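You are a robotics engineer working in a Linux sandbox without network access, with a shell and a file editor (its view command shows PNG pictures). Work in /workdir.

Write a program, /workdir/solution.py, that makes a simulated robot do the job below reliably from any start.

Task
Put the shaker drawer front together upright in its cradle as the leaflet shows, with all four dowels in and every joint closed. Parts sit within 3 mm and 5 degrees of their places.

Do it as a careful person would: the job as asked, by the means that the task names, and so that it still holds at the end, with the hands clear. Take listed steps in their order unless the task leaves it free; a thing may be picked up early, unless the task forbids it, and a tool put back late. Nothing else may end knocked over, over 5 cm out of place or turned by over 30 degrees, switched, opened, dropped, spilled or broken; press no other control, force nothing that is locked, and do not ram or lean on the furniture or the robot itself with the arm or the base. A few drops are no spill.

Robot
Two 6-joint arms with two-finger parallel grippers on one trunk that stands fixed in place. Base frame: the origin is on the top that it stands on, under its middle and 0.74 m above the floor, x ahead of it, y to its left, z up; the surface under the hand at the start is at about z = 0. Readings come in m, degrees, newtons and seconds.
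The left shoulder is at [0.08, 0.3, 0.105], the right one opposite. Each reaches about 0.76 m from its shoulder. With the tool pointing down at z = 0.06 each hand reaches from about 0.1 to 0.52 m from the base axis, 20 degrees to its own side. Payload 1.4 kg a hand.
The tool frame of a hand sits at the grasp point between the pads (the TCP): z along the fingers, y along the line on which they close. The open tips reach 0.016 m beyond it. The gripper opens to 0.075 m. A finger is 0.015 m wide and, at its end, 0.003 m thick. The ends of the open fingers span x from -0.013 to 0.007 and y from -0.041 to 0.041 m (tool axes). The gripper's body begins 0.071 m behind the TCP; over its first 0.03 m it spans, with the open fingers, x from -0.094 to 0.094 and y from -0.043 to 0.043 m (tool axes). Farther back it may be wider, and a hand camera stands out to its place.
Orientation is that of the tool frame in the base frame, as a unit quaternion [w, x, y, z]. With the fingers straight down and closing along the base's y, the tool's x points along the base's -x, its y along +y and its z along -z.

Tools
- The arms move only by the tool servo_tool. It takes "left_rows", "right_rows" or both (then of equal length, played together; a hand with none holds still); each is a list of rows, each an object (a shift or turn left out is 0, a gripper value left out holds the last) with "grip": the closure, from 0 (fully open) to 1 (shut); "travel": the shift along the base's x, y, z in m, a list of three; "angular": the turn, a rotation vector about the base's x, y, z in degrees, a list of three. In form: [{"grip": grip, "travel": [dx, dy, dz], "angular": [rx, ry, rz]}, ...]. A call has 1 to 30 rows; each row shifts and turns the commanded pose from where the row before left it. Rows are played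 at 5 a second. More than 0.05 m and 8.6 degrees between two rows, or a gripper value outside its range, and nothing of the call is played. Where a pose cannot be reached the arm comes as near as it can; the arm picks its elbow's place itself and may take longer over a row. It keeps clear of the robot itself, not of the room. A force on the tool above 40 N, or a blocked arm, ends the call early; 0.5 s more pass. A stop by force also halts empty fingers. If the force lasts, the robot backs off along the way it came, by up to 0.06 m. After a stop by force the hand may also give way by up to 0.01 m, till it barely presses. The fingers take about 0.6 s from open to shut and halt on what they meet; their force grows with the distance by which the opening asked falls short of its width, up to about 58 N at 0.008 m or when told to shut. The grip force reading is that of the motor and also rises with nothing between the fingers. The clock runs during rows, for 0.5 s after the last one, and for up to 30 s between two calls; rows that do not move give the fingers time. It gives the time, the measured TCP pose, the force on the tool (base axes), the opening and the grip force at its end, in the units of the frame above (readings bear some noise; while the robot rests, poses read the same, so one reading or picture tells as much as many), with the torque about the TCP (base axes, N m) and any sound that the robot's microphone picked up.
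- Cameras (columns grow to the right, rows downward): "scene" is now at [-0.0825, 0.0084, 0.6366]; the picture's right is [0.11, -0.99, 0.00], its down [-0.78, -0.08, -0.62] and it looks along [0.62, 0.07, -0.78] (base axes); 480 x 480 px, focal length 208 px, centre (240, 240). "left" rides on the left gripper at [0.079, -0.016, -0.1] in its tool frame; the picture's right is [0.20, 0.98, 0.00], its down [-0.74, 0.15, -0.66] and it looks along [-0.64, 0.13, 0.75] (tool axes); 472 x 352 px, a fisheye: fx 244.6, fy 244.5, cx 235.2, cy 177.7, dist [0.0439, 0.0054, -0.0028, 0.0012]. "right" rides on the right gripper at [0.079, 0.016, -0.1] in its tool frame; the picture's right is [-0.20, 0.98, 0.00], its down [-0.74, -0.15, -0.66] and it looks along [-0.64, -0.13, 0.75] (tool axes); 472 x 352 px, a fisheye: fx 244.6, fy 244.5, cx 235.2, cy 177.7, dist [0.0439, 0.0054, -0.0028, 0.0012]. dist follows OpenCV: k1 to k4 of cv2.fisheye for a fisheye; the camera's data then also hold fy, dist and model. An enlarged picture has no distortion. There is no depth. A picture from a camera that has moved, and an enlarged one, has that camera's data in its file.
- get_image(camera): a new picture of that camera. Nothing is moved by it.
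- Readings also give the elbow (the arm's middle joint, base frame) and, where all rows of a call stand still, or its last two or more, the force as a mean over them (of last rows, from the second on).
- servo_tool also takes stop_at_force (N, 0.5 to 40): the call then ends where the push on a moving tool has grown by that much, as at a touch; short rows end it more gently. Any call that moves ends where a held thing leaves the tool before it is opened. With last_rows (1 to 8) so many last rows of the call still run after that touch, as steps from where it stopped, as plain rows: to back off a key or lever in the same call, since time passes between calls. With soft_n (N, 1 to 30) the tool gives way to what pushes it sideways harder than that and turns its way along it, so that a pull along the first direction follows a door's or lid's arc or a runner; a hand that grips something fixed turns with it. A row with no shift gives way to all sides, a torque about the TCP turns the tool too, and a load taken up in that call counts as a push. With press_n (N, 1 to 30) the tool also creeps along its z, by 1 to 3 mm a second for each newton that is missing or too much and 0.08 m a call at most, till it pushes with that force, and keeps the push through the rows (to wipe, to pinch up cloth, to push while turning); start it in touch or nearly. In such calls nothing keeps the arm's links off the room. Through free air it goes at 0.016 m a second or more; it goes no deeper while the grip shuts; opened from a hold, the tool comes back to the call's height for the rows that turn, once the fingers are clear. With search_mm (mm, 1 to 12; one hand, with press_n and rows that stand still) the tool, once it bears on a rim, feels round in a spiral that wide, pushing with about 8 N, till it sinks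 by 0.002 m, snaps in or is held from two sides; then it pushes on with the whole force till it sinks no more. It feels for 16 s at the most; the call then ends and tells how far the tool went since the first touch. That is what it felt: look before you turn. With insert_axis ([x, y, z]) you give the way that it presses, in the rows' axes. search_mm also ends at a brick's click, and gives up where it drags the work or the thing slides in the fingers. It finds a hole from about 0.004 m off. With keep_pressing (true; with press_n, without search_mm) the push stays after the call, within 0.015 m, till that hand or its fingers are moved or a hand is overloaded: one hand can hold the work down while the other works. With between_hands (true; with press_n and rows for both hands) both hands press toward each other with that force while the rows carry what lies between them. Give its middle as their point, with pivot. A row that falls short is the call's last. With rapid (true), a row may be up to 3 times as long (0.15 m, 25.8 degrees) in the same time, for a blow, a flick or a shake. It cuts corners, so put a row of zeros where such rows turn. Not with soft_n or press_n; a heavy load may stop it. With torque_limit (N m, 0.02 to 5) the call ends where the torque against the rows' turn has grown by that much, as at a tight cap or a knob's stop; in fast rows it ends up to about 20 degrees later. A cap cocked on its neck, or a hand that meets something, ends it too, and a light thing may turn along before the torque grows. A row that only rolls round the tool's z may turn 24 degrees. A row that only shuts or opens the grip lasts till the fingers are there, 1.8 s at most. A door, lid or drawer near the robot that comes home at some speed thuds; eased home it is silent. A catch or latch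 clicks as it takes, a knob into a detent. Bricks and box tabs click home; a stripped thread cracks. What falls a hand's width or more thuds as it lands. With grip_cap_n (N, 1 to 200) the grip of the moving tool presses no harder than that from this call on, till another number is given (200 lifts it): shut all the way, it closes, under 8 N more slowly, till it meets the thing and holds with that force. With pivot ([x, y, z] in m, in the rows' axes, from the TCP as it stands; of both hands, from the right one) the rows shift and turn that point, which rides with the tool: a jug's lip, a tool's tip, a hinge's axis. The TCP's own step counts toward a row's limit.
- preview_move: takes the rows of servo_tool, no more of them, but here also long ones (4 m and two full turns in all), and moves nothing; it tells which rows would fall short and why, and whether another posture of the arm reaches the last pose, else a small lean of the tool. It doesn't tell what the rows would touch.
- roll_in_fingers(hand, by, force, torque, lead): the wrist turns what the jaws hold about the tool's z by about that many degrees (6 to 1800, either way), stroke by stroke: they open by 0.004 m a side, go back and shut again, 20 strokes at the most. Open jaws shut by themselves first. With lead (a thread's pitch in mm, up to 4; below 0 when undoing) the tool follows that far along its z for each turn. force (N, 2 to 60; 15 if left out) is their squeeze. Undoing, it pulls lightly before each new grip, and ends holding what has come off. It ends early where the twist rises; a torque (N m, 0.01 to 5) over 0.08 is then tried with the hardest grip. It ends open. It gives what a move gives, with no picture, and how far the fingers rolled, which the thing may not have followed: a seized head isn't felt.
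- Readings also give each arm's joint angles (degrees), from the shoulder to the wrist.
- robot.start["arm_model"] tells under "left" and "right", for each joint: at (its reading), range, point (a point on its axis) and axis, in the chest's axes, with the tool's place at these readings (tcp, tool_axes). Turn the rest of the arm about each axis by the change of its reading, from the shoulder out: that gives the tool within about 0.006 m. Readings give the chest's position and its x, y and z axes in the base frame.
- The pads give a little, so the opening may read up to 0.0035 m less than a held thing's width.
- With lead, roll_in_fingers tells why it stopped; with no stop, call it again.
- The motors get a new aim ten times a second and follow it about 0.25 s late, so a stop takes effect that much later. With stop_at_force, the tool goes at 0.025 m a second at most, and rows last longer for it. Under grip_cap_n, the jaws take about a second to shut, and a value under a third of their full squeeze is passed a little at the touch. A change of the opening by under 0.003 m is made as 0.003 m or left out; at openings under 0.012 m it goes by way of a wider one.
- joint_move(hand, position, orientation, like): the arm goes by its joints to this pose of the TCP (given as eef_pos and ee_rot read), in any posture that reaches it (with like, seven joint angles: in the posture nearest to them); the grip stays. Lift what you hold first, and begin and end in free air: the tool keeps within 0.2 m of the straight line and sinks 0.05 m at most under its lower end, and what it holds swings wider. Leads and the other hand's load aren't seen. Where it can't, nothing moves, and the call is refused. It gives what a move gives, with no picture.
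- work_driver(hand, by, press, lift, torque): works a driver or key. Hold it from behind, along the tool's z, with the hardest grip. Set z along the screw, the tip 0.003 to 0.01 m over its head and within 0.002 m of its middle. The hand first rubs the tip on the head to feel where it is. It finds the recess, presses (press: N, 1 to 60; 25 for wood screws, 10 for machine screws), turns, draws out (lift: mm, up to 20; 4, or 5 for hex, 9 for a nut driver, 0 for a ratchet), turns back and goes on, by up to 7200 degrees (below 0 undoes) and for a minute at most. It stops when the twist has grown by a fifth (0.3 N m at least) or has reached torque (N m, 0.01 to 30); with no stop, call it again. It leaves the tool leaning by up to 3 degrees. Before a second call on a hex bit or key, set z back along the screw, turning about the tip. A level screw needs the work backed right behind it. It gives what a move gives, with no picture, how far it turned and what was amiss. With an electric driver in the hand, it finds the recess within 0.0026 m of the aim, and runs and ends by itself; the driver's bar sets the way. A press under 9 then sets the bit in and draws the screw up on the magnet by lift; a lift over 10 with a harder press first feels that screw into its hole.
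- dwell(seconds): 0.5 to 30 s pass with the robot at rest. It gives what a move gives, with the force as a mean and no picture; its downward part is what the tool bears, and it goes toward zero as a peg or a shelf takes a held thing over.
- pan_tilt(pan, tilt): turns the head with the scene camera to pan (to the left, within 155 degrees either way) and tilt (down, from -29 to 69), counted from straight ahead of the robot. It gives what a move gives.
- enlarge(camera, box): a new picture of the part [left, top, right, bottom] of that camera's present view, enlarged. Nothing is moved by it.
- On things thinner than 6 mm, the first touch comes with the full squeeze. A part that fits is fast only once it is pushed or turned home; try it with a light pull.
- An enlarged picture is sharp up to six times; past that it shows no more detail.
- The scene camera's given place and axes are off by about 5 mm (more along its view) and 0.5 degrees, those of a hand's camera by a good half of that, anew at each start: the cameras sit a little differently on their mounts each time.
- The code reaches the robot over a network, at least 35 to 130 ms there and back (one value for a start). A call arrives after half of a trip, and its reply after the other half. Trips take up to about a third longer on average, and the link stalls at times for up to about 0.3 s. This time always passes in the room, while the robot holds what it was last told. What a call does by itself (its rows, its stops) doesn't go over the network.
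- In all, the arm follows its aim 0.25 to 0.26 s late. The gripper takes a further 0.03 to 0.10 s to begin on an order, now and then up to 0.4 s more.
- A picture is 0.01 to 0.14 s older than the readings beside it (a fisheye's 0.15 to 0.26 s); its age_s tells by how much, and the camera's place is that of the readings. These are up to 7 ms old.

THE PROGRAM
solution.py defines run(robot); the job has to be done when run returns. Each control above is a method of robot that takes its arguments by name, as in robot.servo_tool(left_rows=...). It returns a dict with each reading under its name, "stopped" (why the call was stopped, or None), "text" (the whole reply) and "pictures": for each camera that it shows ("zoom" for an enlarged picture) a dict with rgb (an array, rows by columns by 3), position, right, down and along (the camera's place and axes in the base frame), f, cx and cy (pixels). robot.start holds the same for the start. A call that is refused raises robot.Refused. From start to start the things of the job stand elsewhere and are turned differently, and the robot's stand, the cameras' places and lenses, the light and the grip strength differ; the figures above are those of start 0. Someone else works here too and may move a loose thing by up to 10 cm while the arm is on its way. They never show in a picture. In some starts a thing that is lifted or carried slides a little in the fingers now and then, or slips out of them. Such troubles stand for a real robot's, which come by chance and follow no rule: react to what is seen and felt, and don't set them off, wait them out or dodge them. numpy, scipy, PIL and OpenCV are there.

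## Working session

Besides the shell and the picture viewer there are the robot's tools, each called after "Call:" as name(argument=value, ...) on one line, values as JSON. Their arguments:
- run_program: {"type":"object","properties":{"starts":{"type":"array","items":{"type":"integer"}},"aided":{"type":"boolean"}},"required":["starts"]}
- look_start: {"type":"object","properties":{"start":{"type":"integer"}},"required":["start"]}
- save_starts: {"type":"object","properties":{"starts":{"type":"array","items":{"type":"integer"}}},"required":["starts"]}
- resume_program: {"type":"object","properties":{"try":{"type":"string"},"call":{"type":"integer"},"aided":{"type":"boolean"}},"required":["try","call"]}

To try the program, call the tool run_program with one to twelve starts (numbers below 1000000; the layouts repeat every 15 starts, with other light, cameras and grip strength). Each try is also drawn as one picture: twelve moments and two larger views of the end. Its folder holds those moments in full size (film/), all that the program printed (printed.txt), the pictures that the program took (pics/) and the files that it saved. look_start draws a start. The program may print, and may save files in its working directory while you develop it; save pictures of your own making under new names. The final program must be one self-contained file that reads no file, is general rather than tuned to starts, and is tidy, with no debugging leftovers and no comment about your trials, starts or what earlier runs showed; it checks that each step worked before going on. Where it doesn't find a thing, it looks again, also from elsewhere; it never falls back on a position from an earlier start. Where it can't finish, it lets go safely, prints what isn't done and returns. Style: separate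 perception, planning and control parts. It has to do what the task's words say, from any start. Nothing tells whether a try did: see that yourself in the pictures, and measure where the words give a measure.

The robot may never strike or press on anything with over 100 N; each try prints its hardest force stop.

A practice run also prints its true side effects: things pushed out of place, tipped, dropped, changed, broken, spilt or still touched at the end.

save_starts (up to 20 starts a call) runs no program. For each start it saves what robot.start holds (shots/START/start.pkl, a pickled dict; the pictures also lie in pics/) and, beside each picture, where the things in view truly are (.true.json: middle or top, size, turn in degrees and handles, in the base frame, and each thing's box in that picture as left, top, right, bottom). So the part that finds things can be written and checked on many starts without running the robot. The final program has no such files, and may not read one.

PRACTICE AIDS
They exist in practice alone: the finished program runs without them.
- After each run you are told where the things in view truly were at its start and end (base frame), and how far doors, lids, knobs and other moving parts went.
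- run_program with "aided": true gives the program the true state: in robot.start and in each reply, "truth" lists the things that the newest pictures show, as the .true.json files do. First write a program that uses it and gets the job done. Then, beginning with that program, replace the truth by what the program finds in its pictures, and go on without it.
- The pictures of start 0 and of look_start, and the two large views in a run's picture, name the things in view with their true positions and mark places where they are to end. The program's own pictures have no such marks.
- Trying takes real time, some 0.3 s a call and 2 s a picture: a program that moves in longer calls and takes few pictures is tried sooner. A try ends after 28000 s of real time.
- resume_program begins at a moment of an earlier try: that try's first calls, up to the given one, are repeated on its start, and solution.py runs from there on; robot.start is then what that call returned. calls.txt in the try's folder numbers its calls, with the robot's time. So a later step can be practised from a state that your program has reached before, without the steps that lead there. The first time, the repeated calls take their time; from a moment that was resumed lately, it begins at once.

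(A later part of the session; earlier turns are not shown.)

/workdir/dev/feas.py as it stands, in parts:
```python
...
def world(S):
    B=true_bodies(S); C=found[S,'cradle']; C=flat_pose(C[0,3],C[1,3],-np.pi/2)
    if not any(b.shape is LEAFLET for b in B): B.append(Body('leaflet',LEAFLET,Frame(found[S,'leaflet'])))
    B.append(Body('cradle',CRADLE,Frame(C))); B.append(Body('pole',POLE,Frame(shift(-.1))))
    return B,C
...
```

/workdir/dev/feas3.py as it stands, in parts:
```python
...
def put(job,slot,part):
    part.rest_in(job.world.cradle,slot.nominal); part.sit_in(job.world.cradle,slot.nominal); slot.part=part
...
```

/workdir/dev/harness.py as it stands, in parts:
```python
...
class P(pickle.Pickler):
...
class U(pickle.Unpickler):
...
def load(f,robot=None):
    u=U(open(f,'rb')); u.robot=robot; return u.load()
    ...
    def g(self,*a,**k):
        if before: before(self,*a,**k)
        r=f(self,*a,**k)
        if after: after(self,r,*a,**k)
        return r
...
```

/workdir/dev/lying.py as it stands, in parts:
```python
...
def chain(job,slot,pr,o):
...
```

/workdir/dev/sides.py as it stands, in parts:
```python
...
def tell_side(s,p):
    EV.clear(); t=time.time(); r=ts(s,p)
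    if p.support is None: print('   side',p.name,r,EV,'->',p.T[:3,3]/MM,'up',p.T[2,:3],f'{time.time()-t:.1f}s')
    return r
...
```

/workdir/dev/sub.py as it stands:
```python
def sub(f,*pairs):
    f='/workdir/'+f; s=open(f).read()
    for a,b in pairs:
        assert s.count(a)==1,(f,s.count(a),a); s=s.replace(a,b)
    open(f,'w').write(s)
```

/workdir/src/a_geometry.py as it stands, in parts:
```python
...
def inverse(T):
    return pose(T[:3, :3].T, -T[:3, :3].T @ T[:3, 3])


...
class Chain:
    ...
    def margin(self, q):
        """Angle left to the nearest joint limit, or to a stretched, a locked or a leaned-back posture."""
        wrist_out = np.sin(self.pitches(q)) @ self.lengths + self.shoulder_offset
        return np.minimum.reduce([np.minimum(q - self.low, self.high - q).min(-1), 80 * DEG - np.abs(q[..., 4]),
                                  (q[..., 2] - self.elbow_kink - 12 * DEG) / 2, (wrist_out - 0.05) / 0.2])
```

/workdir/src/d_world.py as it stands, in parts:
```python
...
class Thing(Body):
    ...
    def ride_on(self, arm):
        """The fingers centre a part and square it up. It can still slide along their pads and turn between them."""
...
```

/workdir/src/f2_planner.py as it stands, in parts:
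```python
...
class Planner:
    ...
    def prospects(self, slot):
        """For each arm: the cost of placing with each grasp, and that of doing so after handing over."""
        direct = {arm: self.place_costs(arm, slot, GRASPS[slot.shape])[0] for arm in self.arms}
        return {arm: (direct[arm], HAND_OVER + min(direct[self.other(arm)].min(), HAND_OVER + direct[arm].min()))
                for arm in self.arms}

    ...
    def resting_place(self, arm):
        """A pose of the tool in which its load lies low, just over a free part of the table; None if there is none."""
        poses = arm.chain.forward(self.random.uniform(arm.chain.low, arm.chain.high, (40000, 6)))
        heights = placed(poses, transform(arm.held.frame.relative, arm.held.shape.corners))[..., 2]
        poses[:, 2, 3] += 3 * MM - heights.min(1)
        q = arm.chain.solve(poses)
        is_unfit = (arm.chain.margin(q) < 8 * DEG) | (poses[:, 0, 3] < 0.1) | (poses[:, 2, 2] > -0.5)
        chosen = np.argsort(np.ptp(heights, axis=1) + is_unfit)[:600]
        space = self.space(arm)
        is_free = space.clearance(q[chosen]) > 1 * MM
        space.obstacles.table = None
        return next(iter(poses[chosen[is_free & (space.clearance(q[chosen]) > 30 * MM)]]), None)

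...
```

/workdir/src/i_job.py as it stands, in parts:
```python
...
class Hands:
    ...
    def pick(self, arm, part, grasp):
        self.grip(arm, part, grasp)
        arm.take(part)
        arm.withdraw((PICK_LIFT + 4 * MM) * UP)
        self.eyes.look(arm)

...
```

```bash
cd /workdir && PYTHONPATH=dev:$PYTHONPATH python - <<'E'
from sub import sub
sub('src/f2_planner.py',
("""        is_unfit = (arm.chain.margin(q) < 8 * DEG) | (poses[:, 0, 3] < 0.1) | (poses[:, 2, 2] > -0.5)
""","""        inland = np.minimum(poses[:, :2, 3] - self.world.table[0], self.world.table[1] - poses[:, :2, 3]).min(1)
        is_unfit = (arm.chain.margin(q) < 8 * DEG) | (inland < 0.15) | (poses[:, 0, 3] < 0.1) | (poses[:, 2, 2] > -0.5)
"""))
import harness as H, pickle, drills
from i_job import *
import time
from feas3 import put
for L in (11,12,13):
  job=H.load(f'/workdir/dev/jobs/{L}.pkl'); P=job.planner
  for k,slot in enumerate(job.slots):
    pr=P.prospects(slot); cost,arm,part,g=P.pick(slot,pr)
    part.ride_on(arm); part.frame.relative=inverse(g.T); arm.held=part; arm.opening=g.width; t=time.time()
    T=P.resting_place(arm); A=None if T is None else T@part.frame.relative
    if k in (0,1,3,5,8,10): print(slot.name,arm.hand,None if T is None else (A[:3,3]/MM,'up',A[2,:3],'tool z',round(T[2,2],1)),f'{time.time()-t:.1f}s')
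    arm.held=None; arm.opening=.075; put(job,slot,part)
E
```

```text
bottom rail left (array([240.4, 473.8,  28.6]), 'up', array([ 0. , -0.6,  0.8]), 'tool z', np.float64(-0.8)) 1.4s
first lower dowel left (array([238.4, 404.7,  11. ]), 'up', array([-1. , -0.2,  0.2]), 'tool z', np.float64(-0.8)) 0.8s
first stile left (array([239.5, 183.5,  26.2]), 'up', array([ 0.1, -1. ,  0.2]), 'tool z', np.float64(-0.7)) 0.9s
muntin left (array([203.3, 469.5,  27.5]), 'up', array([-0. , -0.9,  0.3]), 'tool z', np.float64(-0.7)) 1.0s
first upper dowel left (array([420.5, 382.7,  10.4]), 'up', array([-0.6, -0.8,  0.2]), 'tool z', np.float64(-0.7)) 0.8s
top rail left (array([332.5, 497.1,  29.6]), 'up', array([-0. , -0.8, -0.6]), 'tool z', np.float64(-0.5)) 1.3s
bottom rail right (array([216.8, 273. ,  34.3]), 'up', array([-0. , -0.6,  0.8]), 'tool z', np.float64(-0.7)) 1.2s
first lower dowel left (array([238.4, 404.3,  12.4]), 'up', array([-0.9, -0.3,  0.3]), 'tool z', np.float64(-0.8)) 0.8s
first stile left (array([239.5, 183.5,  26.2]), 'up', array([ 0.1, -1. ,  0.2]), 'tool z', np.float64(-0.7)) 0.8s
muntin left (array([202.4, 469.2,  30.8]), 'up', array([-0. , -0.9,  0.4]), 'tool z', np.float64(-0.7)) 0.9s
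first upper dowel left (array([164.8, 345. ,  10.5]), 'up', array([-0.7, -0.7,  0.2]), 'tool z', np.float64(-0.6)) 0.8s
top rail left (array([243. , 517.8,  28.7]), 'up', array([-0. , -0.8, -0.6]), 'tool z', np.float64(-0.5)) 1.3s
bottom rail left (array([108.2, 471.9,  30.2]), 'up', array([-0. , -0.2,  1. ]), 'tool z', np.float64(-0.9)) 1.2s
first lower dowel left (array([332.7, 394.8,  15.1]), 'up', array([-0.8, -0.4,  0.5]), 'tool z', np.float64(-0.7)) 0.9s
first stile left (array([202.5, 478.1,  29.9]), 'up', array([-0.1, -0.9,  0.4]), 'tool z', np.float64(-0.6)) 1.0s
muntin left (array([201.1, 469. ,  34. ]), 'up', array([-0. , -0.9,  0.5]), 'tool z', np.float64(-0.7)) 0.9s
first upper dowel left (array([147.1, 456.5,  12.5]), 'up', array([-1. , -0.1,  0.3]), 'tool z', np.float64(-0.8)) 0.8s
top rail left (array([205.9, 400.4,  29.9]), 'up', array([ 0. ,  0.2, -1. ]), 'tool z', np.float64(-0.8)) 1.3s
```

Call:
run_program(starts=[67,56,57,58,59,60])

```text
start 67: the program ran to its end; ended at 1607 s after 936 calls; force stops 0; side effects: none; picture: runs/027_start67/film.png
truly, at the start (base frame, m): grooved rail middle [0.125, 0.012, 0.025], turned -88.0 degrees; grooved rail middle [0.215, -0.46, 0.025], turned -106.0 degrees; middle muntin middle [0.49, 0.17, 0.064], turned -62.0 degrees; end stile middle [0.45, 0.245, 0.064], turned -62.0 degrees; inset panel middle [0.44, -0.602, 0.06], turned -90.0 degrees; wooden dowel middle [0.344, -0.583, 0.025], turned -6.0 degrees; end stile middle [0.53, 0.095, 0.064], turned 118.0 degrees; inset panel middle [0.524, -0.603, 0.06], turned -90.0 degrees; wooden dowel middle [0.339, -0.623, 0.025], turned -6.0 degrees; stile holder middle [0.49, 0.17, 0.01], turned -62.0 degrees; dowel holder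 middle [0.346, -0.563, 0.01], turned -96.0 degrees; panel holder middle [0.482, -0.603, 0.013], turned -90.0 degrees
truly, at the end (base frame, m): grooved rail middle [0.38, -0.24, 0.037], turned -90.0 degrees; grooved rail middle [0.38, -0.239, 0.177], turned 90.0 degrees; middle muntin middle [0.38, -0.24, 0.107], turned -90.0 degrees; end stile middle [0.38, -0.075, 0.107], turned -90.0 degrees; inset panel middle [0.38, -0.16, 0.106], turned 90.0 degrees; end stile middle [0.38, -0.405, 0.107], turned 90.0 degrees; inset panel middle [0.38, -0.319, 0.106], turned 90.0 degrees
truly, parts that move: kitchen light switch turns from -25 (shut) to 25 (open) degrees: 25 at the start, 25 to 25 on the way, 25 at the end; dining light switch turns from -25 (shut) to 25 (open) degrees: 25 at the start, 25 to 25 on the way, 25 at the end
/63 sti:0.77/97 mun:0.75/19 sti:0.74/45 pan:0.50/11 sti:0.93/13 pan:0.98/45
look [-0.4  0.1  1.9 -0.4  0.   3.6] h [18.9 20.6] lean [0.3 0.3 0. ] F [ 0.3 -0.2 -2.8]
down [-0.3  1.2 -4.9 -0.3 -0.2 -4.4] h [12.2 12.6] lean [0.6 0.1 0.2] F [ 2.8 -4.2 -1.7]
@866 entered
push 3 F [1.1 0.  0.9] off [ 0.2 -0.   1.2]
  [872] fit tool 0.9mm 0.12° ?dowel:0.33 | lea:0.94/15 cra:0.91/182 rai*:0.98/209 rai:0.73/78 dow:0.97/74 sti:0.67/45 sti:0.91/22 sti:0.93/13 pan:0.98/42
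look [ -0.7   0.9 -16.   -0.7  -0.4 -16.8] h [1.  0.2] lean [-0.1 -0.1  0.2] F [1.1 0.  0.9]
  [880] fit tool 1.5mm 0.18° ?dowel:0.33 | lea:0.98/41 cra:0.95/163 rai:0.97/166 rai:0.67/84 pan:0.98/51 dow:0.95/78 sti:0.95/42 sti:0.93/13 sti:0.96/26
left [-0.7  0.3  0.2  0.   0.1  0.1]
press ('right', 30, array([ 3. ,  0. , 10.6]))
shut 0.0 [-0.1 -0.1 -1.3]
  [884] fit tool 1.7mm 0.26° ?dowel:0.33 | rai:0.97/37 pan:0.68/24 dow:0.76/24
  [888] fit tool 0.6mm 0.17° ?dowel:0.33 | lea:0.90/9 cra:0.81/25 rai:0.99/158 rai:0.87/14 pan:0.88/25 dow:0.98/46 sti:0.88/24 mun:0.93/13
  [894] fit tool 0.9mm 0.20° ?dowel:0.33 | lea:0.90/9 cra:0.85/25 rai:0.98/113 rai:0.80/14 pan:0.89/27 dow:0.96/46 sti:0.91/22 mun:0.93/13
push 3.0 F [ 0.9 -0.6  4.3] off [-0.3  1.2  1.6]
push 28 F [-1.  -0.4 24.9] off [-1.2  1.2 -0.9]
  [905] fit tool 0.5mm 0.22° ?dowel:0.33 | lea:0.95/19 cra:0.77/30 rai:0.99/157 pan:0.85/26 dow:0.89/43 sti:0.85/26 rai:0.85/12 mun:0.92/12
press ('right', 30, array([ 3. ,  0. , 10.6]))
shut 0.0 [ 0.3 -0.4 -0.7]
  [908] fit tool 1.1mm 0.55° ?dowel:0.33 | rai:0.98/40 sti:0.95/21
  [912] fit tool 1.3mm 0.39° ?dowel:0.33 | lea:0.97/38 cra:0.92/47 rai:0.97/125 sti:0.97/31 sti:0.87/37 mun:0.92/11 rai:0.81/20
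  [917] fit tool 0.5mm 0.15° ?dowel:0.33 | lea:0.97/38 rai:0.98/118 sti:0.97/29 sti:0.89/37 mun:0.80/9 cra:0.85/46 rai:0.79/18
push 3.0 F [1.9 2.  6.6] off [-0.4 -0.6  1.5]
push 28 F [-0.8 -0.2 23.5] off [-2.2 -0.3 -1.4]
  [926] fit tool 0.5mm 0.30° ?dowel:0.33 | lea:0.89/43 rai:0.98/156 sti:0.97/30 sti:0.94/34 cra:0.87/70 rai:0.75/19
pressed [-0.7  0.4  0.2  0.  -0.1  0.1] [-0.  -0.4]
@926 stock
  [936] fit | lea:0.98/51 cra:0.95/302 rai:0.99/296 rai:0.94/108 sti:0.93/42 pan:0.84/31 dow:0.98/44 sti:0.92/37 mun:0.88/51 sti:0.92/25
stock dowel[-0.2 -0.3 -2.   0.3  0.1  0.3] dowel[-0.3  0.3 -1.9  1.3 -0.1  0.8]  rail[-0.9  0.4 -0.1  0.   0.   0.1]
RESULT [] setbacks 0 mendings [0, 0, 0, 0, 0, 0, 0, 0, 0, 1, 0] tries [[1], [1], [2], [1], [1], [1], [1, 1], [1, 1], [1], [1], [1]]
@936 end
3344 s real

start 56: the program ran to its end; ended at 2675 s after 1529 calls; force stops 0; side effects: none; picture: runs/027_start56/film.png
truly, at the start (base frame, m): grooved rail middle [0.319, 0.348, 0.025], turned -102.0 degrees; grooved rail middle [0.254, -0.225, 0.025], turned -85.0 degrees; middle muntin middle [0.523, 0.456, 0.064], turned -84.0 degrees; end stile middle [0.514, 0.54, 0.064], turned -84.0 degrees; inset panel middle [0.413, -0.307, 0.06], turned -98.0 degrees; wooden dowel middle [0.33, -0.222, 0.025], turned -2.0 degrees; wooden dowel middle [0.328, -0.302, 0.025], turned -2.0 degrees; end stile middle [0.531, 0.371, 0.064], turned 96.0 degrees; inset panel middle [0.496, -0.319, 0.06], turned -98.0 degrees; wooden dowel middle [0.329, -0.262, 0.025], turned -2.0 degrees; wooden dowel middle [0.327, -0.342, 0.025], turned -2.0 degrees; dowel holder middle [0.328, -0.282, 0.01], turned -92.0 degrees; panel holder middle [0.455, -0.313, 0.013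], turned -98.0 degrees; stile holder middle [0.523, 0.456, 0.01], turned -84.0 degrees; leaflet middle [0.588, 0.011, 0.133], turned -86.0 degrees
truly, at the end (base frame, m): grooved rail middle [0.38, 0.06, 0.037], turned 90.0 degrees; grooved rail middle [0.38, 0.06, 0.178], turned -90.0 degrees; middle muntin middle [0.38, 0.061, 0.107], turned -90.0 degrees; end stile middle [0.38, -0.105, 0.107], turned 90.0 degrees; inset panel middle [0.38, 0.14, 0.106], turned -90.0 degrees; end stile middle [0.379, 0.225, 0.107], turned -89.0 degrees; inset panel middle [0.38, -0.019, 0.106], turned -90.0 degrees
 [ 1.   0.2 -0.2] F [-0.4  0.2  1.8]
push 7 F [-1.1 -0.9  5.8] off [ 0.9 -0.5  0.9]
  [1456] fit tool 0.6mm 0.12° | lea:0.95/41 cra:0.86/128 rai:0.92/89 rai*:0.98/129 pan:0.96/53 dow:0.95/39 sti:0.94/15 sti:0.96/27
look [  0.7  -0.1 -16.5   0.7   1.1 -15.9] h [0.7 1.3] lean [ 0.5  0.1 -0.2] F [-1.1 -0.9  5.8]
  [1463] fit tool 1.0mm 0.22° | lea:0.96/71 cra:0.85/122 rai:0.93/87 rai:0.96/250 pan:0.97/88 dow:0.99/71 sti:0.96/50 sti:0.96/27
left [-0.1  0.5 -1.   0.5  0.1 -0.3]
@1463 stock
  [1473] fit | lea:0.96/50 cra:0.94/270 rai:0.99/161 rai:1.00/310 sti:0.93/39 pan:0.98/56 dow:0.93/45 sti:0.95/21 mun:0.92/50 sti:0.85/40
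stock dowel[-0.4 -0.8 -1.6  0.7 -1.4 -0.2] dowel[-0.6 -0.6 -2.  -0.3  0.2  0.6]  rail[-0.1  0.6 -1.1  0.5  0.1 -0.3]
The top rail is not home yet.
press ('right', 35, array([ 3. ,  0. , 10.6]))
shut 0.0 [ 0.1 -0.1  1. ]
  [1476] fit tool 1.8mm 0.18° | lea:0.95/19 rai:0.88/15 rai:0.96/52 pan:0.94/16 mun:0.60/9 sti:0.92/11
  [1480] fit tool 0.6mm 0.08° | lea:0.91/33 cra:0.70/56 rai:0.97/39 rai:0.96/166 pan:0.94/35 sti:0.96/27 mun:0.92/11 sti:0.92/11
  [1486] fit tool 1.1mm 0.22° | lea:0.88/32 cra:0.78/57 rai:0.98/40 rai:0.95/162 pan:0.97/32 sti:0.97/31 mun:0.92/11 sti:0.92/11
push 3.0 F [1.4 1.  5.9] off [-0.2 -0.5  1.8]
push 34 F [-1.7 -0.2 28.1] off [-2.8  2.8 -1.7]
  [1497] fit tool 0.6mm 0.15° | lea:0.98/41 cra:0.79/60 rai:0.91/44 rai:0.97/165 pan:0.97/39 sti:0.96/26 mun:0.91/10 sti:0.92/11
press ('left', 35, array([ 3. ,  0. , 10.6]))
shut 0.0 [ 0.8 -1.3  0.8]
  [1501] fit tool 1.2mm 0.24° | lea:0.50/9 rai:0.97/64 sti:0.84/18
  [1505] fit tool 0.7mm 0.19° | lea:0.87/14 cra:0.75/43 rai:0.98/45 rai:0.84/164 sti:0.92/23 mun:0.94/16 sti:0.97/37
  [1510] fit tool 0.3mm 0.06° | lea:0.87/14 cra:0.73/44 rai:0.98/46 rai:0.94/155 sti:0.95/21 mun:0.94/16 sti:0.97/39
push 3.0 F [ 0.6 -0.2  3.6] off [-0.1  0.2  1.6]
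push 34 F [-1.1 -0.1 25.6] off [-0.7  1.6 -0.7]
  [1519] fit tool 0.2mm 0.05° | lea:0.93/14 cra:0.83/41 rai:0.98/51 rai:0.99/162 sti:0.88/25 mun:0.93/13 sti:0.94/33
pressed [-0.1  0.6 -1.   0.6  0.1 -0.3] [0.6 1.4]
@1519 stock
  [1529] fit | lea:0.96/51 cra:0.91/271 rai:0.99/162 rai:1.00/310 sti:0.95/38 pan:0.96/56 dow:0.87/45 sti:0.95/21 mun:0.93/53 sti:0.88/40
stock dowel[-0.4 -0.8 -1.6  0.7 -1.4 -0.2] dowel[-0.6 -0.6 -2.  -0.3  0.2  0.6]  rail[ 0.   0.7 -1.1  0.6  0.2 -0.3]
RESULT [] setbacks 3 mendings [1, 0, 0, 0, 0, 1, 0, 0, 1, 0, 4] tries [[1], [1], [1], [1], [1], [1], [1, 6], [1, 1], [1], [1], [1]]
@1529 end
5619 s real

start 57: the program ran to its end; ended at 2345 s after 1267 calls; force stops 0; side effects: front rail0 on the floor; picture: runs/027_start57/film.png
truly, at the start (base frame, m): grooved rail middle [0.14, 0.248, 0.025], turned -94.0 degrees; grooved rail middle [0.21, -0.263, 0.025], turned -84.0 degrees; middle muntin middle [0.423, 0.476, 0.064], turned -121.0 degrees; end stile middle [0.466, 0.549, 0.064], turned -121.0 degrees; inset panel middle [0.414, -0.257, 0.06], turned -87.0 degrees; wooden dowel middle [0.298, -0.22, 0.025], turned 2.0 degrees; wooden dowel middle [0.301, -0.3, 0.025], turned 2.0 degrees; end stile middle [0.379, 0.403, 0.064], turned 59.0 degrees; inset panel middle [0.496, -0.253, 0.06], turned -87.0 degrees; wooden dowel middle [0.299, -0.26, 0.025], turned 2.0 degrees; wooden dowel middle [0.302, -0.34, 0.025], turned 2.0 degrees; panel holder middle [0.454, -0.255, 0.013], turned -87.0 degrees; dowel holder middle [0.3, -0.28, 0.01], turned -88.0 degrees; stile holder middle [0.423, 0.476, 0.01], turned -121.0 degrees; leaflet middle [0.548, 0.073, 0.133], turned -90.0 degrees
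truly, at the end (base frame, m): grooved rail middle [0.38, 0.061, 0.037], turned -90.0 degrees; middle muntin middle [0.38, 0.062, 0.107], turned -90.0 degrees; end stile middle [0.38, 0.226, 0.107], turned -90.0 degrees; inset panel middle [0.38, 0.141, 0.106], turned -90.0 degrees; end stile middle [0.38, -0.104, 0.107], turned 91.0 degrees; inset panel middle [0.38, -0.018, 0.106], turned -90.0 degrees; wooden dowel middle [0.38, 0.225, 0.15], turned 4.0 degrees; wooden dowel middle [0.38, -0.104, 0.15], turned 81.0 degrees
97] fit tool 0.7mm 0.18° ?rail:0.47 | 
  moved rail [ 13.2 -14.3   0.   -0.    0.    2.8]
  moved rail [14.8 17.1 -0.   0.  -0.   0.2]
shut 0.0 [-1.6  1.1 -0.6]
Setback: the fingers did not close on the rail.
@1206 stock
  [1217] fit ?rail:0.47 | lea:0.90/66 cra:0.94/291 rai:1.00/210 sti:0.97/29 pan:0.99/83 dow:0.95/43 sti:0.93/85 mun:0.80/123 sti:0.85/92 pan:0.79/13 dow:0.88/23 dow:0.93/29
  moved rail [103.4  -0.   -1.    0.   -0.2  -0.2]
  [1218] fit ?rail:0.46 | lea:0.90/66 cra:0.94/291 rai:1.00/210 sti:0.97/29 pan:0.99/83 dow:0.95/43 sti:0.94/85 mun:0.80/123 sti:0.85/92 pan:0.75/11 dow:0.88/23 dow:0.93/29
search scene ['rail'] not found ['rail']
stock panel[-1.9  0.   0.6 -0.  -0.2 -0.4] dowel[-0.4 -0.4 -2.  -0.3 -0.4 -0. ] dowel[-0.8 -0.1 -2.  -1.6 -0.2  0.2]
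Fitting the top rail.
== top rail right 7.82 [-40.   4.   0.] 90 0.05
  moved rail [-4.1 -0.  -2.2  0.   0.2 -0. ]
  [1222] fit tool 2.0mm 0.35° ?rail:0.44 | 
  moved rail [  3.9 -13.9   0.   -0.    0.   -0. ]
  moved rail [11.8 13.9 -0.1  0.  -0.   0. ]
  [1226] fit tool 2.1mm 0.37° | rai:0.57/278
  moved rail [  5.5 -17.3   0.    0.   -0.   -1.7]
  moved rail [ 0.1 14.6 -0.  -0.   0.   0.2]
shut 0.0 [-1.4  1.1  0. ]
Setback: the fingers did not close on the rail.
@1236 stock
  [1247] fit ?rail:0.46 | lea:0.89/65 cra:0.93/291 rai:1.00/210 sti:0.97/29 pan:0.99/83 dow:0.95/43 sti:0.92/85 mun:0.82/124 sti:0.85/92 pan:0.92/11 dow:0.88/23 dow:0.93/29
  moved rail [34.7  0.  -0.   0.  -2.7  0. ]
  moved rail [71.3 -0.   0.  -0.  -0.  -0. ]
  [1248] fit ?rail:0.47 | lea:0.89/65 cra:0.93/291 rai:1.00/211 sti:0.97/29 pan:0.99/83 dow:0.95/43 sti:0.91/86 mun:0.82/123 sti:0.85/92 pan:0.92/11 dow:0.88/23 dow:0.93/29
search scene ['rail'] not found ['rail']
stock panel[-1.9  0.   0.6  0.  -0.1 -0.4] dowel[-0.3 -0.4 -2.  -0.4 -0.4 -0. ] dowel[-0.8 -0.1 -2.  -1.6 -0.2  0.2]
Fitting the top rail.
== top rail right 8.28 [0. 4. 0.] 90 0.05
  moved rail [ 8.  -0.  -2.6  0.  -0.  -0. ]
  [1252] fit tool 0.5mm 0.10° ?rail:0.43 | 
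  moved rail [  1.7 -14.    0.   -0.    0.   -0. ]
  moved rail [ 7.1 14.  -0.  -0.  -0.   0. ]
  [1256] fit tool 1.6mm 0.25° | rai:0.52/311
  moved rail [  3.  -15.7   0.    0.    0.   -0.6]
  moved rail [ 1.7 14.7 -0.  -0.  -0.   0.4]
shut 0.0 [ 0.8 -1.9  0.1]
Setback: the fingers did not close on the rail.
RESULT ['the top rail is not in'] setbacks 14 mendings [0, 0, 0, 0, 0, 0, 0, 0, 0, 1, 0] tries [[1], [1], [1], [1], [1], [1], [1, 1], [1, 1], [1], [1], [0]]
@1267 end
4319 s real

start 58: the program ran to its end; ended at 1874 s after 1047 calls; force stops 0; side effects: none; picture: runs/027_start58/film.png
truly, at the start (base frame, m): grooved rail middle [0.208, 0.342, 0.025], turned -100.0 degrees; grooved rail middle [0.153, -0.159, 0.025], turned -92.0 degrees; middle muntin middle [0.495, 0.423, 0.064], turned -77.0 degrees; end stile middle [0.476, 0.506, 0.064], turned -77.0 degrees; inset panel middle [0.441, -0.313, 0.06], turned -72.0 degrees; wooden dowel middle [0.242, -0.234, 0.025], turned 3.0 degrees; end stile middle [0.513, 0.34, 0.064], turned 103.0 degrees; inset panel middle [0.521, -0.287, 0.06], turned -72.0 degrees; wooden dowel middle [0.24, -0.194, 0.025], turned 3.0 degrees; wooden dowel middle [0.244, -0.274, 0.025], turned 3.0 degrees; panel holder middle [0.481, -0.3, 0.013], turned -72.0 degrees; dowel holder middle [0.241, -0.214, 0.01], turned -87.0 degrees; stile holder middle [0.495, 0.423, 0.01], turned -77.0 degrees; leaflet middle [0.535, 0.051, 0.133], turned -87.0 degrees
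truly, at the end (base frame, m): grooved rail middle [0.33, 0.061, 0.037], turned 90.0 degrees; grooved rail middle [0.331, 0.062, 0.177], turned -90.0 degrees; middle muntin middle [0.33, 0.06, 0.107], turned -90.0 degrees; end stile middle [0.33, 0.226, 0.107], turned -90.0 degrees; inset panel middle [0.33, 0.139, 0.106], turned 90.0 degrees; end stile middle [0.33, -0.104, 0.107], turned 90.0 degrees; inset panel middle [0.33, -0.02, 0.106], turned -90.0 degrees
truly, parts that move: dining light switch turns from -25 (shut) to 25 (open) degrees: 25 at the start, 25 to 25 on the way, 25 at the end; kitchen light switch turns from -25 (shut) to 25 (open) degrees: 25 at the start, 25 to 25 on the way, 25 at the end
1.6mm 0.32° | lea:0.95/18 rai:0.92/11 rai:0.95/41 pan:0.92/11
  [967] fit tool 0.9mm 0.22° | lea:0.95/18 cra:0.80/43 rai:0.97/38 rai:0.98/147 pan:0.95/20 mun:0.91/10 sti:0.96/26
  [972] fit tool 0.5mm 0.07° | lea:0.94/17 cra:0.82/43 rai:0.97/38 rai:0.99/137 pan:0.94/17 mun:0.91/10 sti:0.96/27
push 3.0 F [1.  1.6 4.1] off [ 0.6 -0.7  2.1]
push 28 F [-0.7 -0.4 24.7] off [ 3.  -1.5  0.8]
  [981] fit tool 0.5mm 0.17° | lea:0.96/22 cra:0.85/52 rai:0.97/34 rai:0.99/150 pan:0.97/28 mun:0.90/9 sti:0.95/21
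pressed [-1.2  0.1 -0.9 -0.  -0.2 -0.2] [1.5 0.4]
@981 stock
  [991] fit | lea:0.98/41 cra:0.94/207 rai:0.99/117 rai:1.00/307 sti:0.98/47 pan:0.98/40 dow:0.99/69 sti:0.96/22 mun:0.94/48 sti:0.96/22
stock dowel[-0.7 -0.1 -2.   0.5  0.1 -0.1] dowel[-0.1 -0.2 -0.2  1.9  0.8  0.1]  rail[-1.3  0.1 -0.9 -0.  -0.2 -0.2]
The top rail is not home yet.
press ('left', 30, array([ 3. ,  0. , 10.6]))
shut 0.0 [ 0.7 -0.6 -0.5]
  [994] fit tool 0.9mm 0.19° | cra:0.92/11 rai:0.91/63 sti:0.90/29
  [998] fit tool 0.4mm 0.11° | lea:0.92/11 cra:0.80/39 rai:0.96/22 rai:0.99/176 sti:0.97/34 sti:0.96/27 mun:0.90/9
  [1004] fit tool 0.9mm 0.15° | cra:0.82/39 rai:0.96/22 rai:0.99/165 sti:0.96/27 sti:0.97/29 mun:0.91/10
push 3.0 F [-0.8  1.3  3.2] off [-0.7  0.8  0.7]
push 28 F [-1.  -0.6 24.7] off [-1.5  3.2 -1.4]
  [1014] fit tool 0.5mm 0.13° | lea:0.94/15 cra:0.89/36 rai:0.97/30 rai:0.98/178 sti:0.98/42 sti:0.96/22 mun:0.90/9
press ('right', 30, array([ 3. ,  0. , 10.6]))
shut 0.0 [0.  0.1 0.2]
  [1018] fit tool 1.5mm 0.28° | lea:0.95/19 rai:0.92/12 rai:0.98/49 pan:0.94/15
  [1022] fit tool 0.8mm 0.17° | lea:0.89/17 cra:0.67/45 rai:0.98/40 rai:0.99/151 pan:0.96/24 mun:0.91/10 sti:0.97/29
  [1028] fit tool 0.5mm 0.09° | lea:0.94/16 cra:0.78/44 rai:0.98/40 rai:0.99/144 pan:0.96/22 mun:0.91/10 sti:0.97/29
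push 3.0 F [-0.5 -1.2  1.8] off [-0.4  0.1  2.5]
push 28 F [-0.3 -0.5 24.6] off [ 0.9 -1.3  0.7]
  [1037] fit tool 0.4mm 0.14° | lea:0.95/20 cra:0.85/52 rai:0.97/36 rai:0.98/155 pan:0.96/26 mun:0.90/9 sti:0.96/24
pressed [-1.4 -0.  -0.8 -0.  -0.1 -0.1] [1.  0.5]
@1037 stock
  [1047] fit | lea:0.98/41 cra:0.94/208 rai:0.99/117 rai:1.00/307 sti:0.98/47 pan:0.98/40 dow:0.99/69 sti:0.95/21 mun:0.96/47 sti:0.95/21
stock dowel[-0.7 -0.1 -2.   0.5  0.1 -0.1] dowel[-0.1 -0.2 -0.2  1.9  0.8  0.1]  rail[-1.4 -0.  -0.8 -0.  -0.1 -0.2]
RESULT [] setbacks 0 mendings [0, 0, 0, 0, 0, 1, 0, 0, 0, 0, 1] tries [[1], [1], [1], [1], [1], [1], [1, 1], [1, 1], [1], [1], [1]]
@1047 end
3961 s real

start 59: the program ran to its end; ended at 1980 s after 1125 calls; force stops 0; side effects: none; picture: runs/027_start59/film.png
truly, at the start (base frame, m): grooved rail middle [0.253, 0.374, 0.025], turned -97.0 degrees; grooved rail middle [0.197, -0.259, 0.025], turned -99.0 degrees; middle muntin middle [0.485, 0.454, 0.064], turned -93.0 degrees; end stile middle [0.49, 0.539, 0.064], turned -93.0 degrees; inset panel middle [0.498, -0.297, 0.06], turned -81.0 degrees; wooden dowel middle [0.318, -0.255, 0.025], turned -15.0 degrees; wooden dowel middle [0.298, -0.332, 0.025], turned -15.0 degrees; end stile middle [0.48, 0.369, 0.064], turned 87.0 degrees; inset panel middle [0.581, -0.283, 0.06], turned -81.0 degrees; wooden dowel middle [0.308, -0.294, 0.025], turned -15.0 degrees; wooden dowel middle [0.287, -0.371, 0.025], turned -15.0 degrees; dowel holder middle [0.303, -0.313, 0.01], turned -105.0 degrees; panel holder middle [0.54, -0.29, 0.013], turned -81.0 degrees; stile holder middle [0.485, 0.454, 0.01], turned -93.0 degrees; leaflet middle [0.577, 0.074, 0.133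], turned -95.0 degrees
truly, at the end (base frame, m): grooved rail middle [0.38, 0.061, 0.037], turned 90.0 degrees; grooved rail middle [0.38, 0.061, 0.177], turned -90.0 degrees; middle muntin middle [0.381, 0.063, 0.107], turned -90.0 degrees; end stile middle [0.381, 0.227, 0.107], turned -90.0 degrees; inset panel middle [0.38, 0.142, 0.106], turned 90.0 degrees; end stile middle [0.381, -0.104, 0.107], turned 90.0 degrees; inset panel middle [0.38, -0.018, 0.106], turned -90.0 degrees
a:0.90/9 cra:0.92/91 rai:0.85/38 rai*:0.95/159 pan:0.97/37 dow:0.95/40 sti:0.88/55 sti:0.93/14 sti:0.98/41
look [-1.2 -1.2  4.8 -1.3  1.1  4.9] h [22. 22.] lean [ 0.4  0.  -0.4] F [-0.9  0.5 -2.2]
down [-0.4 -0.4 -5.9 -0.4  1.2 -6.6] h [11.3 10.6] lean [ 0.1 -0.1 -0.3] F [ 2.8 -0.9 -0.5]
@1058 entered
push 3 F [-2.4  1.4  1. ] off [0.2 0.7 1. ]
  [1063] fit tool 0.6mm 0.14° | lea:0.94/17 cra:0.94/107 rai:0.97/67 rai*:0.92/138 pan:0.97/35 dow:0.93/27 sti:0.85/19 sti:0.93/14 sti:0.97/30
look [ -0.2   0.1 -16.3  -0.2  -0.1 -16.7] h [0.8 0.5] lean [ 0.1 -0.1  0. ] F [-2.4  1.4  1. ]
  [1070] fit tool 0.8mm 0.13° | lea:0.91/43 cra:0.91/100 rai:0.94/65 rai:0.97/259 pan:0.98/44 dow:0.92/49 sti:0.96/50 sti:0.93/14 sti:0.97/29
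left [-1.2  0.2 -0.5  0.  -0.1 -0.1]
press ('left', 30, array([ 3. ,  0. , 10.6]))
shut 0.0 [-1.5  1.8 -2.1]
  [1073] fit tool 1.7mm 0.35° | lea:0.94/15 cra:0.91/10 rai:0.97/65 sti:0.93/27 mun:0.91/10
  [1077] fit tool 0.5mm 0.05° | lea:0.93/14 cra:0.79/23 rai:0.83/11 rai:0.96/174 sti:0.97/38 sti:0.98/41 mun:0.92/12
  [1083] fit tool 0.1mm 0.07° | lea:0.92/12 cra:0.77/25 rai:0.92/12 rai:0.97/172 sti:0.97/36 sti:0.98/43 mun:0.93/14
push 3.0 F [ 1.  -0.2  2.8] off [-0.5 -0.3  1.3]
push 28 F [ 1.1 -0.4 26.7] off [-2.5  0.9  0.9]
  [1092] fit tool 1.0mm 0.07° | lea:0.94/16 cra:0.93/26 rai:0.86/13 rai:0.97/176 sti:0.98/40 sti:0.97/37 mun:0.92/12
press ('right', 30, array([ 3. ,  0. , 10.6]))
shut 0.0 [-0.1  0.2 -1.5]
  moved leaflet [ 1.7  4.2 -2.3 -0.  -1.1  1.9]
  [1096] fit tool 2.8mm 0.28° ?leaflet:0.44 | cra:0.91/22 rai:0.92/11 rai:0.95/54 pan:0.91/21
  [1100] fit tool 1.3mm 0.14° ?leaflet:0.44 | cra:0.91/34 rai:0.90/19 rai:0.99/174 pan:0.86/28 sti:0.95/36
  [1106] fit tool 1.3mm 0.30° ?leaflet:0.48 | cra:0.92/35 rai:0.95/19 rai:0.93/165 pan:0.95/36 mun:0.80/9 sti:0.88/33
push 3.0 F [-1.2 -1.3  1.8] off [-0.1 -1.2  1.7]
push 28 F [-0.9 -1.  24.8] off [ 0.7 -1.5 -0.1]
  [1115] fit tool 0.9mm 0.25° | lea:0.50/33 cra:0.95/57 rai:0.81/20 rai:0.94/169 pan:0.91/31 sti:0.86/28
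pressed [-1.1  0.2 -0.6  0.1 -0.1 -0.1] [0.7 0.4]
@1115 stock
  [1125] fit | lea:0.96/26 cra:0.96/300 rai:0.99/121 rai:0.98/314 sti:0.98/49 pan:0.97/37 dow:0.98/50 sti:0.94/35 mun:0.91/44 sti:0.96/22
stock dowel[-1.6 -0.5 -1.6  1.  -1.7  0.5] dowel[-0.6  0.2 -2.   0.2  1.   0.6]  rail[-1.1  0.2 -0.6  0.1 -0.1 -0.1]
RESULT [] setbacks 4 mendings [0, 1, 0, 0, 0, 1, 0, 0, 1, 1, 0] tries [[1], [1], [1], [1], [1], [1], [1, 1], [1, 1], [1], [1], [1]]
@1125 end
3955 s real

start 60: the program ran to its end; ended at 1985 s after 1121 calls; force stops 0; side effects: none; picture: runs/027_start60/film.png
truly, at the start (base frame, m): grooved rail middle [0.222, 0.306, 0.025], turned -99.0 degrees; grooved rail middle [0.249, -0.206, 0.025], turned -94.0 degrees; middle muntin middle [0.548, 0.423, 0.064], turned -66.0 degrees; end stile middle [0.513, 0.501, 0.064], turned -66.0 degrees; inset panel middle [0.461, -0.28, 0.06], turned -105.0 degrees; wooden dowel middle [0.359, -0.264, 0.025], turned -17.0 degrees; wooden dowel middle [0.335, -0.341, 0.025], turned -17.0 degrees; end stile middle [0.582, 0.345, 0.064], turned 114.0 degrees; inset panel middle [0.542, -0.301, 0.06], turned -105.0 degrees; wooden dowel middle [0.347, -0.303, 0.025], turned -17.0 degrees; wooden dowel middle [0.323, -0.379, 0.025], turned -17.0 degrees; dowel holder middle [0.341, -0.322, 0.01], turned -107.0 degrees; panel holder middle [0.501, -0.291, 0.013], turned -105.0 degrees; stile holder middle [0.548, 0.423, 0.01], turned -66.0 degrees; leaflet middle [0.575, 0.041, 0.133], turned -84.0 degrees
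truly, at the end (base frame, m): grooved rail middle [0.38, 0.06, 0.037], turned 90.0 degrees; grooved rail middle [0.38, 0.06, 0.177], turned -90.0 degrees; middle muntin middle [0.38, 0.06, 0.107], turned -90.0 degrees; end stile middle [0.38, 0.225, 0.107], turned -90.0 degrees; inset panel middle [0.38, 0.14, 0.106], turned -90.0 degrees; end stile middle [0.38, -0.105, 0.107], turned 90.0 degrees; inset panel middle [0.38, -0.019, 0.106], turned -90.0 degrees
truly, parts that move: dining light switch turns from -25 (shut) to 25 (open) degrees: 25 at the start, 25 to 25 on the way, 25 at the end; kitchen light switch turns from -25 (shut) to 25 (open) degrees: 25 at the start, 25 to 25 on the way, 25 at the end
0.7 -0.7]
  [1052] fit tool 0.5mm 0.12° | lea:0.94/17 cra:0.85/118 rai:0.94/71 rai*:0.96/129 sti:0.97/34 sti:0.89/34 pan:0.94/16 pan:0.93/14 dow:0.94/16 sti:0.85/26
look [ 0.3  0.   3.6  0.3 -0.1  2.9] h [20.7 20. ] lean [-0.1 -0.1  0. ] F [-0.1  0.7 -0.7]
down [-0.   1.1 -7.5 -0.   0.3 -8.3] h [9.5 8.8] lean [-0.3 -0.1  0.1] F [2.4 2.  0.6]
@1053 entered
push 3 F [-0.3  0.2  1.4] off [-0.6  1.2  0.8]
  [1059] fit tool 1.2mm 0.13° | lea:0.97/29 cra:0.89/176 rai:0.93/106 rai*:0.94/158 sti:0.98/44 sti:0.94/17 pan:0.93/13 dow:0.95/18 sti:0.87/14
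look [ -0.2  -0.6 -16.2  -0.2   0.  -17.2] h [ 0.9 -0. ] lean [ 0.1 -0.2 -0.1] F [-0.3  0.2  1.4]
  [1066] fit tool 0.9mm 0.24° | lea:0.98/42 cra:0.92/130 rai:0.95/65 rai:0.99/213 sti:0.97/63 sti:0.95/43 pan:0.94/16 dow:0.94/17 sti:0.87/14
left [-0.1  0.5 -0.4 -0.  -0.   0.2]
press ('right', 30, array([ 3. ,  0. , 10.6]))
shut 0.0 [2.2 2.5 2. ]
  [1069] fit tool 2.9mm 0.74° | lea:0.95/18 rai:0.91/10 rai:0.88/56 pan:0.95/21 mun:0.70/9
  [1073] fit tool 0.7mm 0.28° | lea:0.97/28 cra:0.75/39 rai:0.98/41 rai:0.98/163 pan:0.97/28 mun:0.90/20 sti:0.83/28 dow:0.82/10
  [1078] fit tool 0.2mm 0.08° | lea:0.96/25 cra:0.67/54 rai:0.98/45 rai:0.97/161 pan:0.96/26 mun:0.91/22 sti:0.91/32 dow:0.82/10
push 3.0 F [1.2 1.3 4.3] off [-0.8  0.1  1.8]
push 28 F [ 0.6 -0.1 25.9] off [-2.9  3.1 -2.3]
  [1087] fit tool 0.7mm 0.20° | lea:0.97/30 cra:0.75/68 rai:0.97/39 rai:0.97/165 pan:0.97/30 mun:0.92/11 sti:0.86/27 dow:0.93/13
press ('left', 35, array([ 3. ,  0. , 10.6]))
shut 0.0 [ 0.   0.1 -1. ]
  [1091] fit tool 2.0mm 0.43° | rai:0.95/64 sti:0.96/24
  [1095] fit tool 0.4mm 0.15° | rai:0.96/25 rai:0.99/164 sti:0.96/26 sti:0.96/24 mun:0.83/23 cra:0.77/30
  [1102] fit tool 0.3mm 0.12° | cra:0.74/33 rai:0.96/25 rai:0.97/153 sti:0.97/28 sti:0.96/27 mun:0.85/26
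push 3.0 F [-1.4 -0.4  1.8] off [-0.7 -0.4  2. ]
push 28 F [-0.3  0.3 25.8] off [ 1.2 -0.5  1.2]
  [1111] fit tool 0.1mm 0.14° | lea:0.80/9 rai:0.97/163 sti:0.97/31 sti:0.96/23 mun:0.80/9 cra:0.83/34 rai:0.96/24
pressed [ 0.   0.5 -0.3  0.  -0.1  0.2] [0.6 0. ]
@1111 stock
  [1121] fit | lea:0.98/48 cra:0.93/221 rai:0.99/122 rai:0.99/288 sti:0.98/55 pan:0.98/46 dow:0.98/41 sti:0.96/22 mun:0.98/54 sti:0.95/19
stock dowel[-0.1  0.2 -1.9 -0.2 -0.4 -0.1] dowel[ 0.4 -1.  -1.9  0.5  0.8 -0.3]  rail[ 0.1  0.6 -0.5  0.  -0.1  0.2]
RESULT [] setbacks 7 mendings [0, 0, 0, 0, 0, 0, 0, 0, 0, 2, 0] tries [[1], [1], [1], [2], [1], [1], [1, 1], [1, 1], [1], [1], [1]]
@1121 end
3916 s real
```

```bash
cd /workdir && for s in 56 57 58 59 60 67; do echo "--- $s"; grep -n -E "drills|DRILL|Setback|search|look around|STOP|hand over|sound|heard" runs/027_start$s/printed.txt | cut -c1-140 | head -34; done
```

```text
--- 56
1:drills {'lay': ['first lower dowel', 'first stile']}
9:search scene ['leaflet', 'cradle', 'rail', 'rail', 'stile holder', 'panel holder', 'dowel holder'] not found []
46:DRILL lay
49:Setback: laid down as a drill.
53:search scene ['dowel'] not found []
133:DRILL lay
136:Setback: laid down as a drill.
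143:search scene ['stile'] not found []
151:@318 hand over from left
157:@337 hand over from right
162:Setback: the stile is another way round than it seemed.
167:@359 hand over from right
172:Setback: the stile is another way round than it seemed.
177:@382 hand over from right
215:@461 hand over from left
512:  [1041] STOP stopped in row 20 (right hand): the arm was blocked; the commanded pose is now the measured one
522:  [1049] STOP stopped in row 7 (right hand): the arm was blocked (hand on something outside); the commanded pose is now the measured one
558:@1117 hand over from left
561:Setback: the dowel does not show where it was.
566:@1135 hand over from left
--- 57
1:drills {'lay': ['bottom rail', 'muntin']}
8:search scene ['leaflet', 'cradle', 'rail', 'rail', 'stile holder', 'panel holder', 'dowel holder'] not found []
19:DRILL lay
23:  [33] ['heard: thud, thud']
24:Setback: laid down as a drill.
29:search scene ['rail'] not found []
41:@59 hand over from right
68:search scene ['rail'] not found ['rail']
96:search scene ['rail'] not found ['rail']
126:search scene ['rail'] not found ['rail']
157:search scene ['rail'] not found ['rail']
186:search scene ['rail'] not found ['rail']
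194:DRILL lay
198:Setback: laid down as a drill.
207:search scene ['rail', 'muntin'] not found ['rail']
219:@401 hand over from right
253:search scene ['rail'] not found ['rail']
321:search scene ['rail'] not found ['rail']
329:Setback: the panel does not show where it was.
335:search scene ['rail'] not found ['rail']
397:search scene ['rail'] not found ['rail']
429:search scene ['rail'] not found ['rail']
473:search scene ['rail'] not found ['rail']
491:search scene ['rail'] not found ['rail']
498:Setback: the rail does not show where it was.
503:search scene ['rail'] not found ['rail']
514:Setback: the fingers did not close on the rail.
519:search scene ['rail'] not found ['rail']
531:Setback: the fingers did not close on the rail.
537:search scene ['rail'] not found ['rail']
549:Setback: the fingers did not close on the rail.
554:search scene ['rail'] not found ['rail']
566:Setback: the fingers did not close on the rail.
571:search scene ['rail'] not found ['rail']
--- 58
1:drills {'lay': ['first upper dowel', 'top rail']}
8:search scene ['leaflet', 'cradle', 'rail', 'rail', 'stile holder', 'panel holder', 'dowel holder'] not found []
258:@527 hand over from right
323:DRILL lay
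326:Setback: laid down as a drill.
330:search scene ['dowel'] not found []
371:@757 hand over from left
416:DRILL lay
419:Setback: laid down as a drill.
424:search scene ['rail'] not found []
--- 59
1:drills {'shift': ['bottom rail', 'first lower dowel', 'first stile', 'first panel', 'top rail']}
9:search scene ['leaflet', 'cradle', 'rail', 'rail', 'stile holder', 'panel holder', 'dowel holder'] not found ['rail']
10:look around ['rail']
16:search left ['rail'] not found []
21:DRILL shift rail [-76.4 -46.8]
26:Setback: the rail is another way round than it seemed.
33:search scene ['rail'] not found []
65:DRILL shift dowel holder [-36.7  35.7]
71:Setback: the dowel holder does not show where it was.
100:  [144] STOP stopped in row 20 (right hand): the arm was blocked; the commanded pose is now the measured one
104:  [148] STOP stopped in row 20 (right hand): the arm was blocked; the commanded pose is now the measured one
108:  [152] STOP stopped in row 20 (right hand): the arm was blocked; the commanded pose is now the measured one
162:DRILL shift stile holder [98.3  3.6]
169:Setback: the stile holder does not show where it was.
179:search scene ['stile holder'] not found []
279:DRILL shift panel holder [ 60.  -26.4]
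282:Setback: the panel holder does not show where it was.
291:search scene ['panel holder'] not found []
379:@683 hand over from right
546:DRILL shift rail [43.5 32.9]
--- 60
1:drills {'shift': ['second lower dowel', 'muntin', 'second panel', 'second upper dowel', 'top rail']}
7:search scene ['leaflet', 'cradle', 'rail', 'rail', 'stile holder', 'panel holder', 'dowel holder'] not found []
75:DRILL shift dowel holder [15.9 49.9]
83:Setback: the dowel does not show where it was.
88:search scene ['dowel'] not found ['dowel']
89:look around ['dowel']
92:search left ['dowel'] not found ['dowel']
95:search left ['dowel'] not found ['dowel']
97:search left ['dowel'] not found ['dowel']
99:search left ['dowel'] not found ['dowel']
101:search right ['dowel'] not found ['dowel']
104:search right ['dowel'] not found ['dowel']
109:search right ['dowel'] not found ['dowel']
112:search right ['dowel'] not found ['dowel']
212:DRILL shift stile holder [62.1 32.4]
217:Setback: the stile holder does not show where it was.
223:search scene ['stile holder'] not found []
230:Setback: the muntin does not show where it was.
329:DRILL shift panel holder [76.8 -0.3]
332:Setback: the panel holder does not show where it was.
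337:search scene ['panel holder'] not found []
343:Setback: the panel does not show where it was.
444:DRILL shift dowel holder [33.8 31.4]
451:Setback: the dowel does not show where it was.
457:search scene ['dowel'] not found ['dowel']
458:look around ['dowel']
461:search left ['dowel'] not found ['dowel']
464:search left ['dowel'] not found ['dowel']
466:search left ['dowel'] not found ['dowel']
468:search left ['dowel'] not found ['dowel']
470:search right ['dowel'] not found ['dowel']
472:search right ['dowel'] not found ['dowel']
474:search right ['dowel'] not found ['dowel']
476:search right ['dowel'] not found ['dowel']
--- 67
1:drills None
5:search scene ['leaflet', 'cradle', 'rail', 'rail', 'stile holder', 'panel holder', 'dowel holder'] not found []
201:@414 hand over from right
260:@545 hand over from right
404:@825 hand over from right
```

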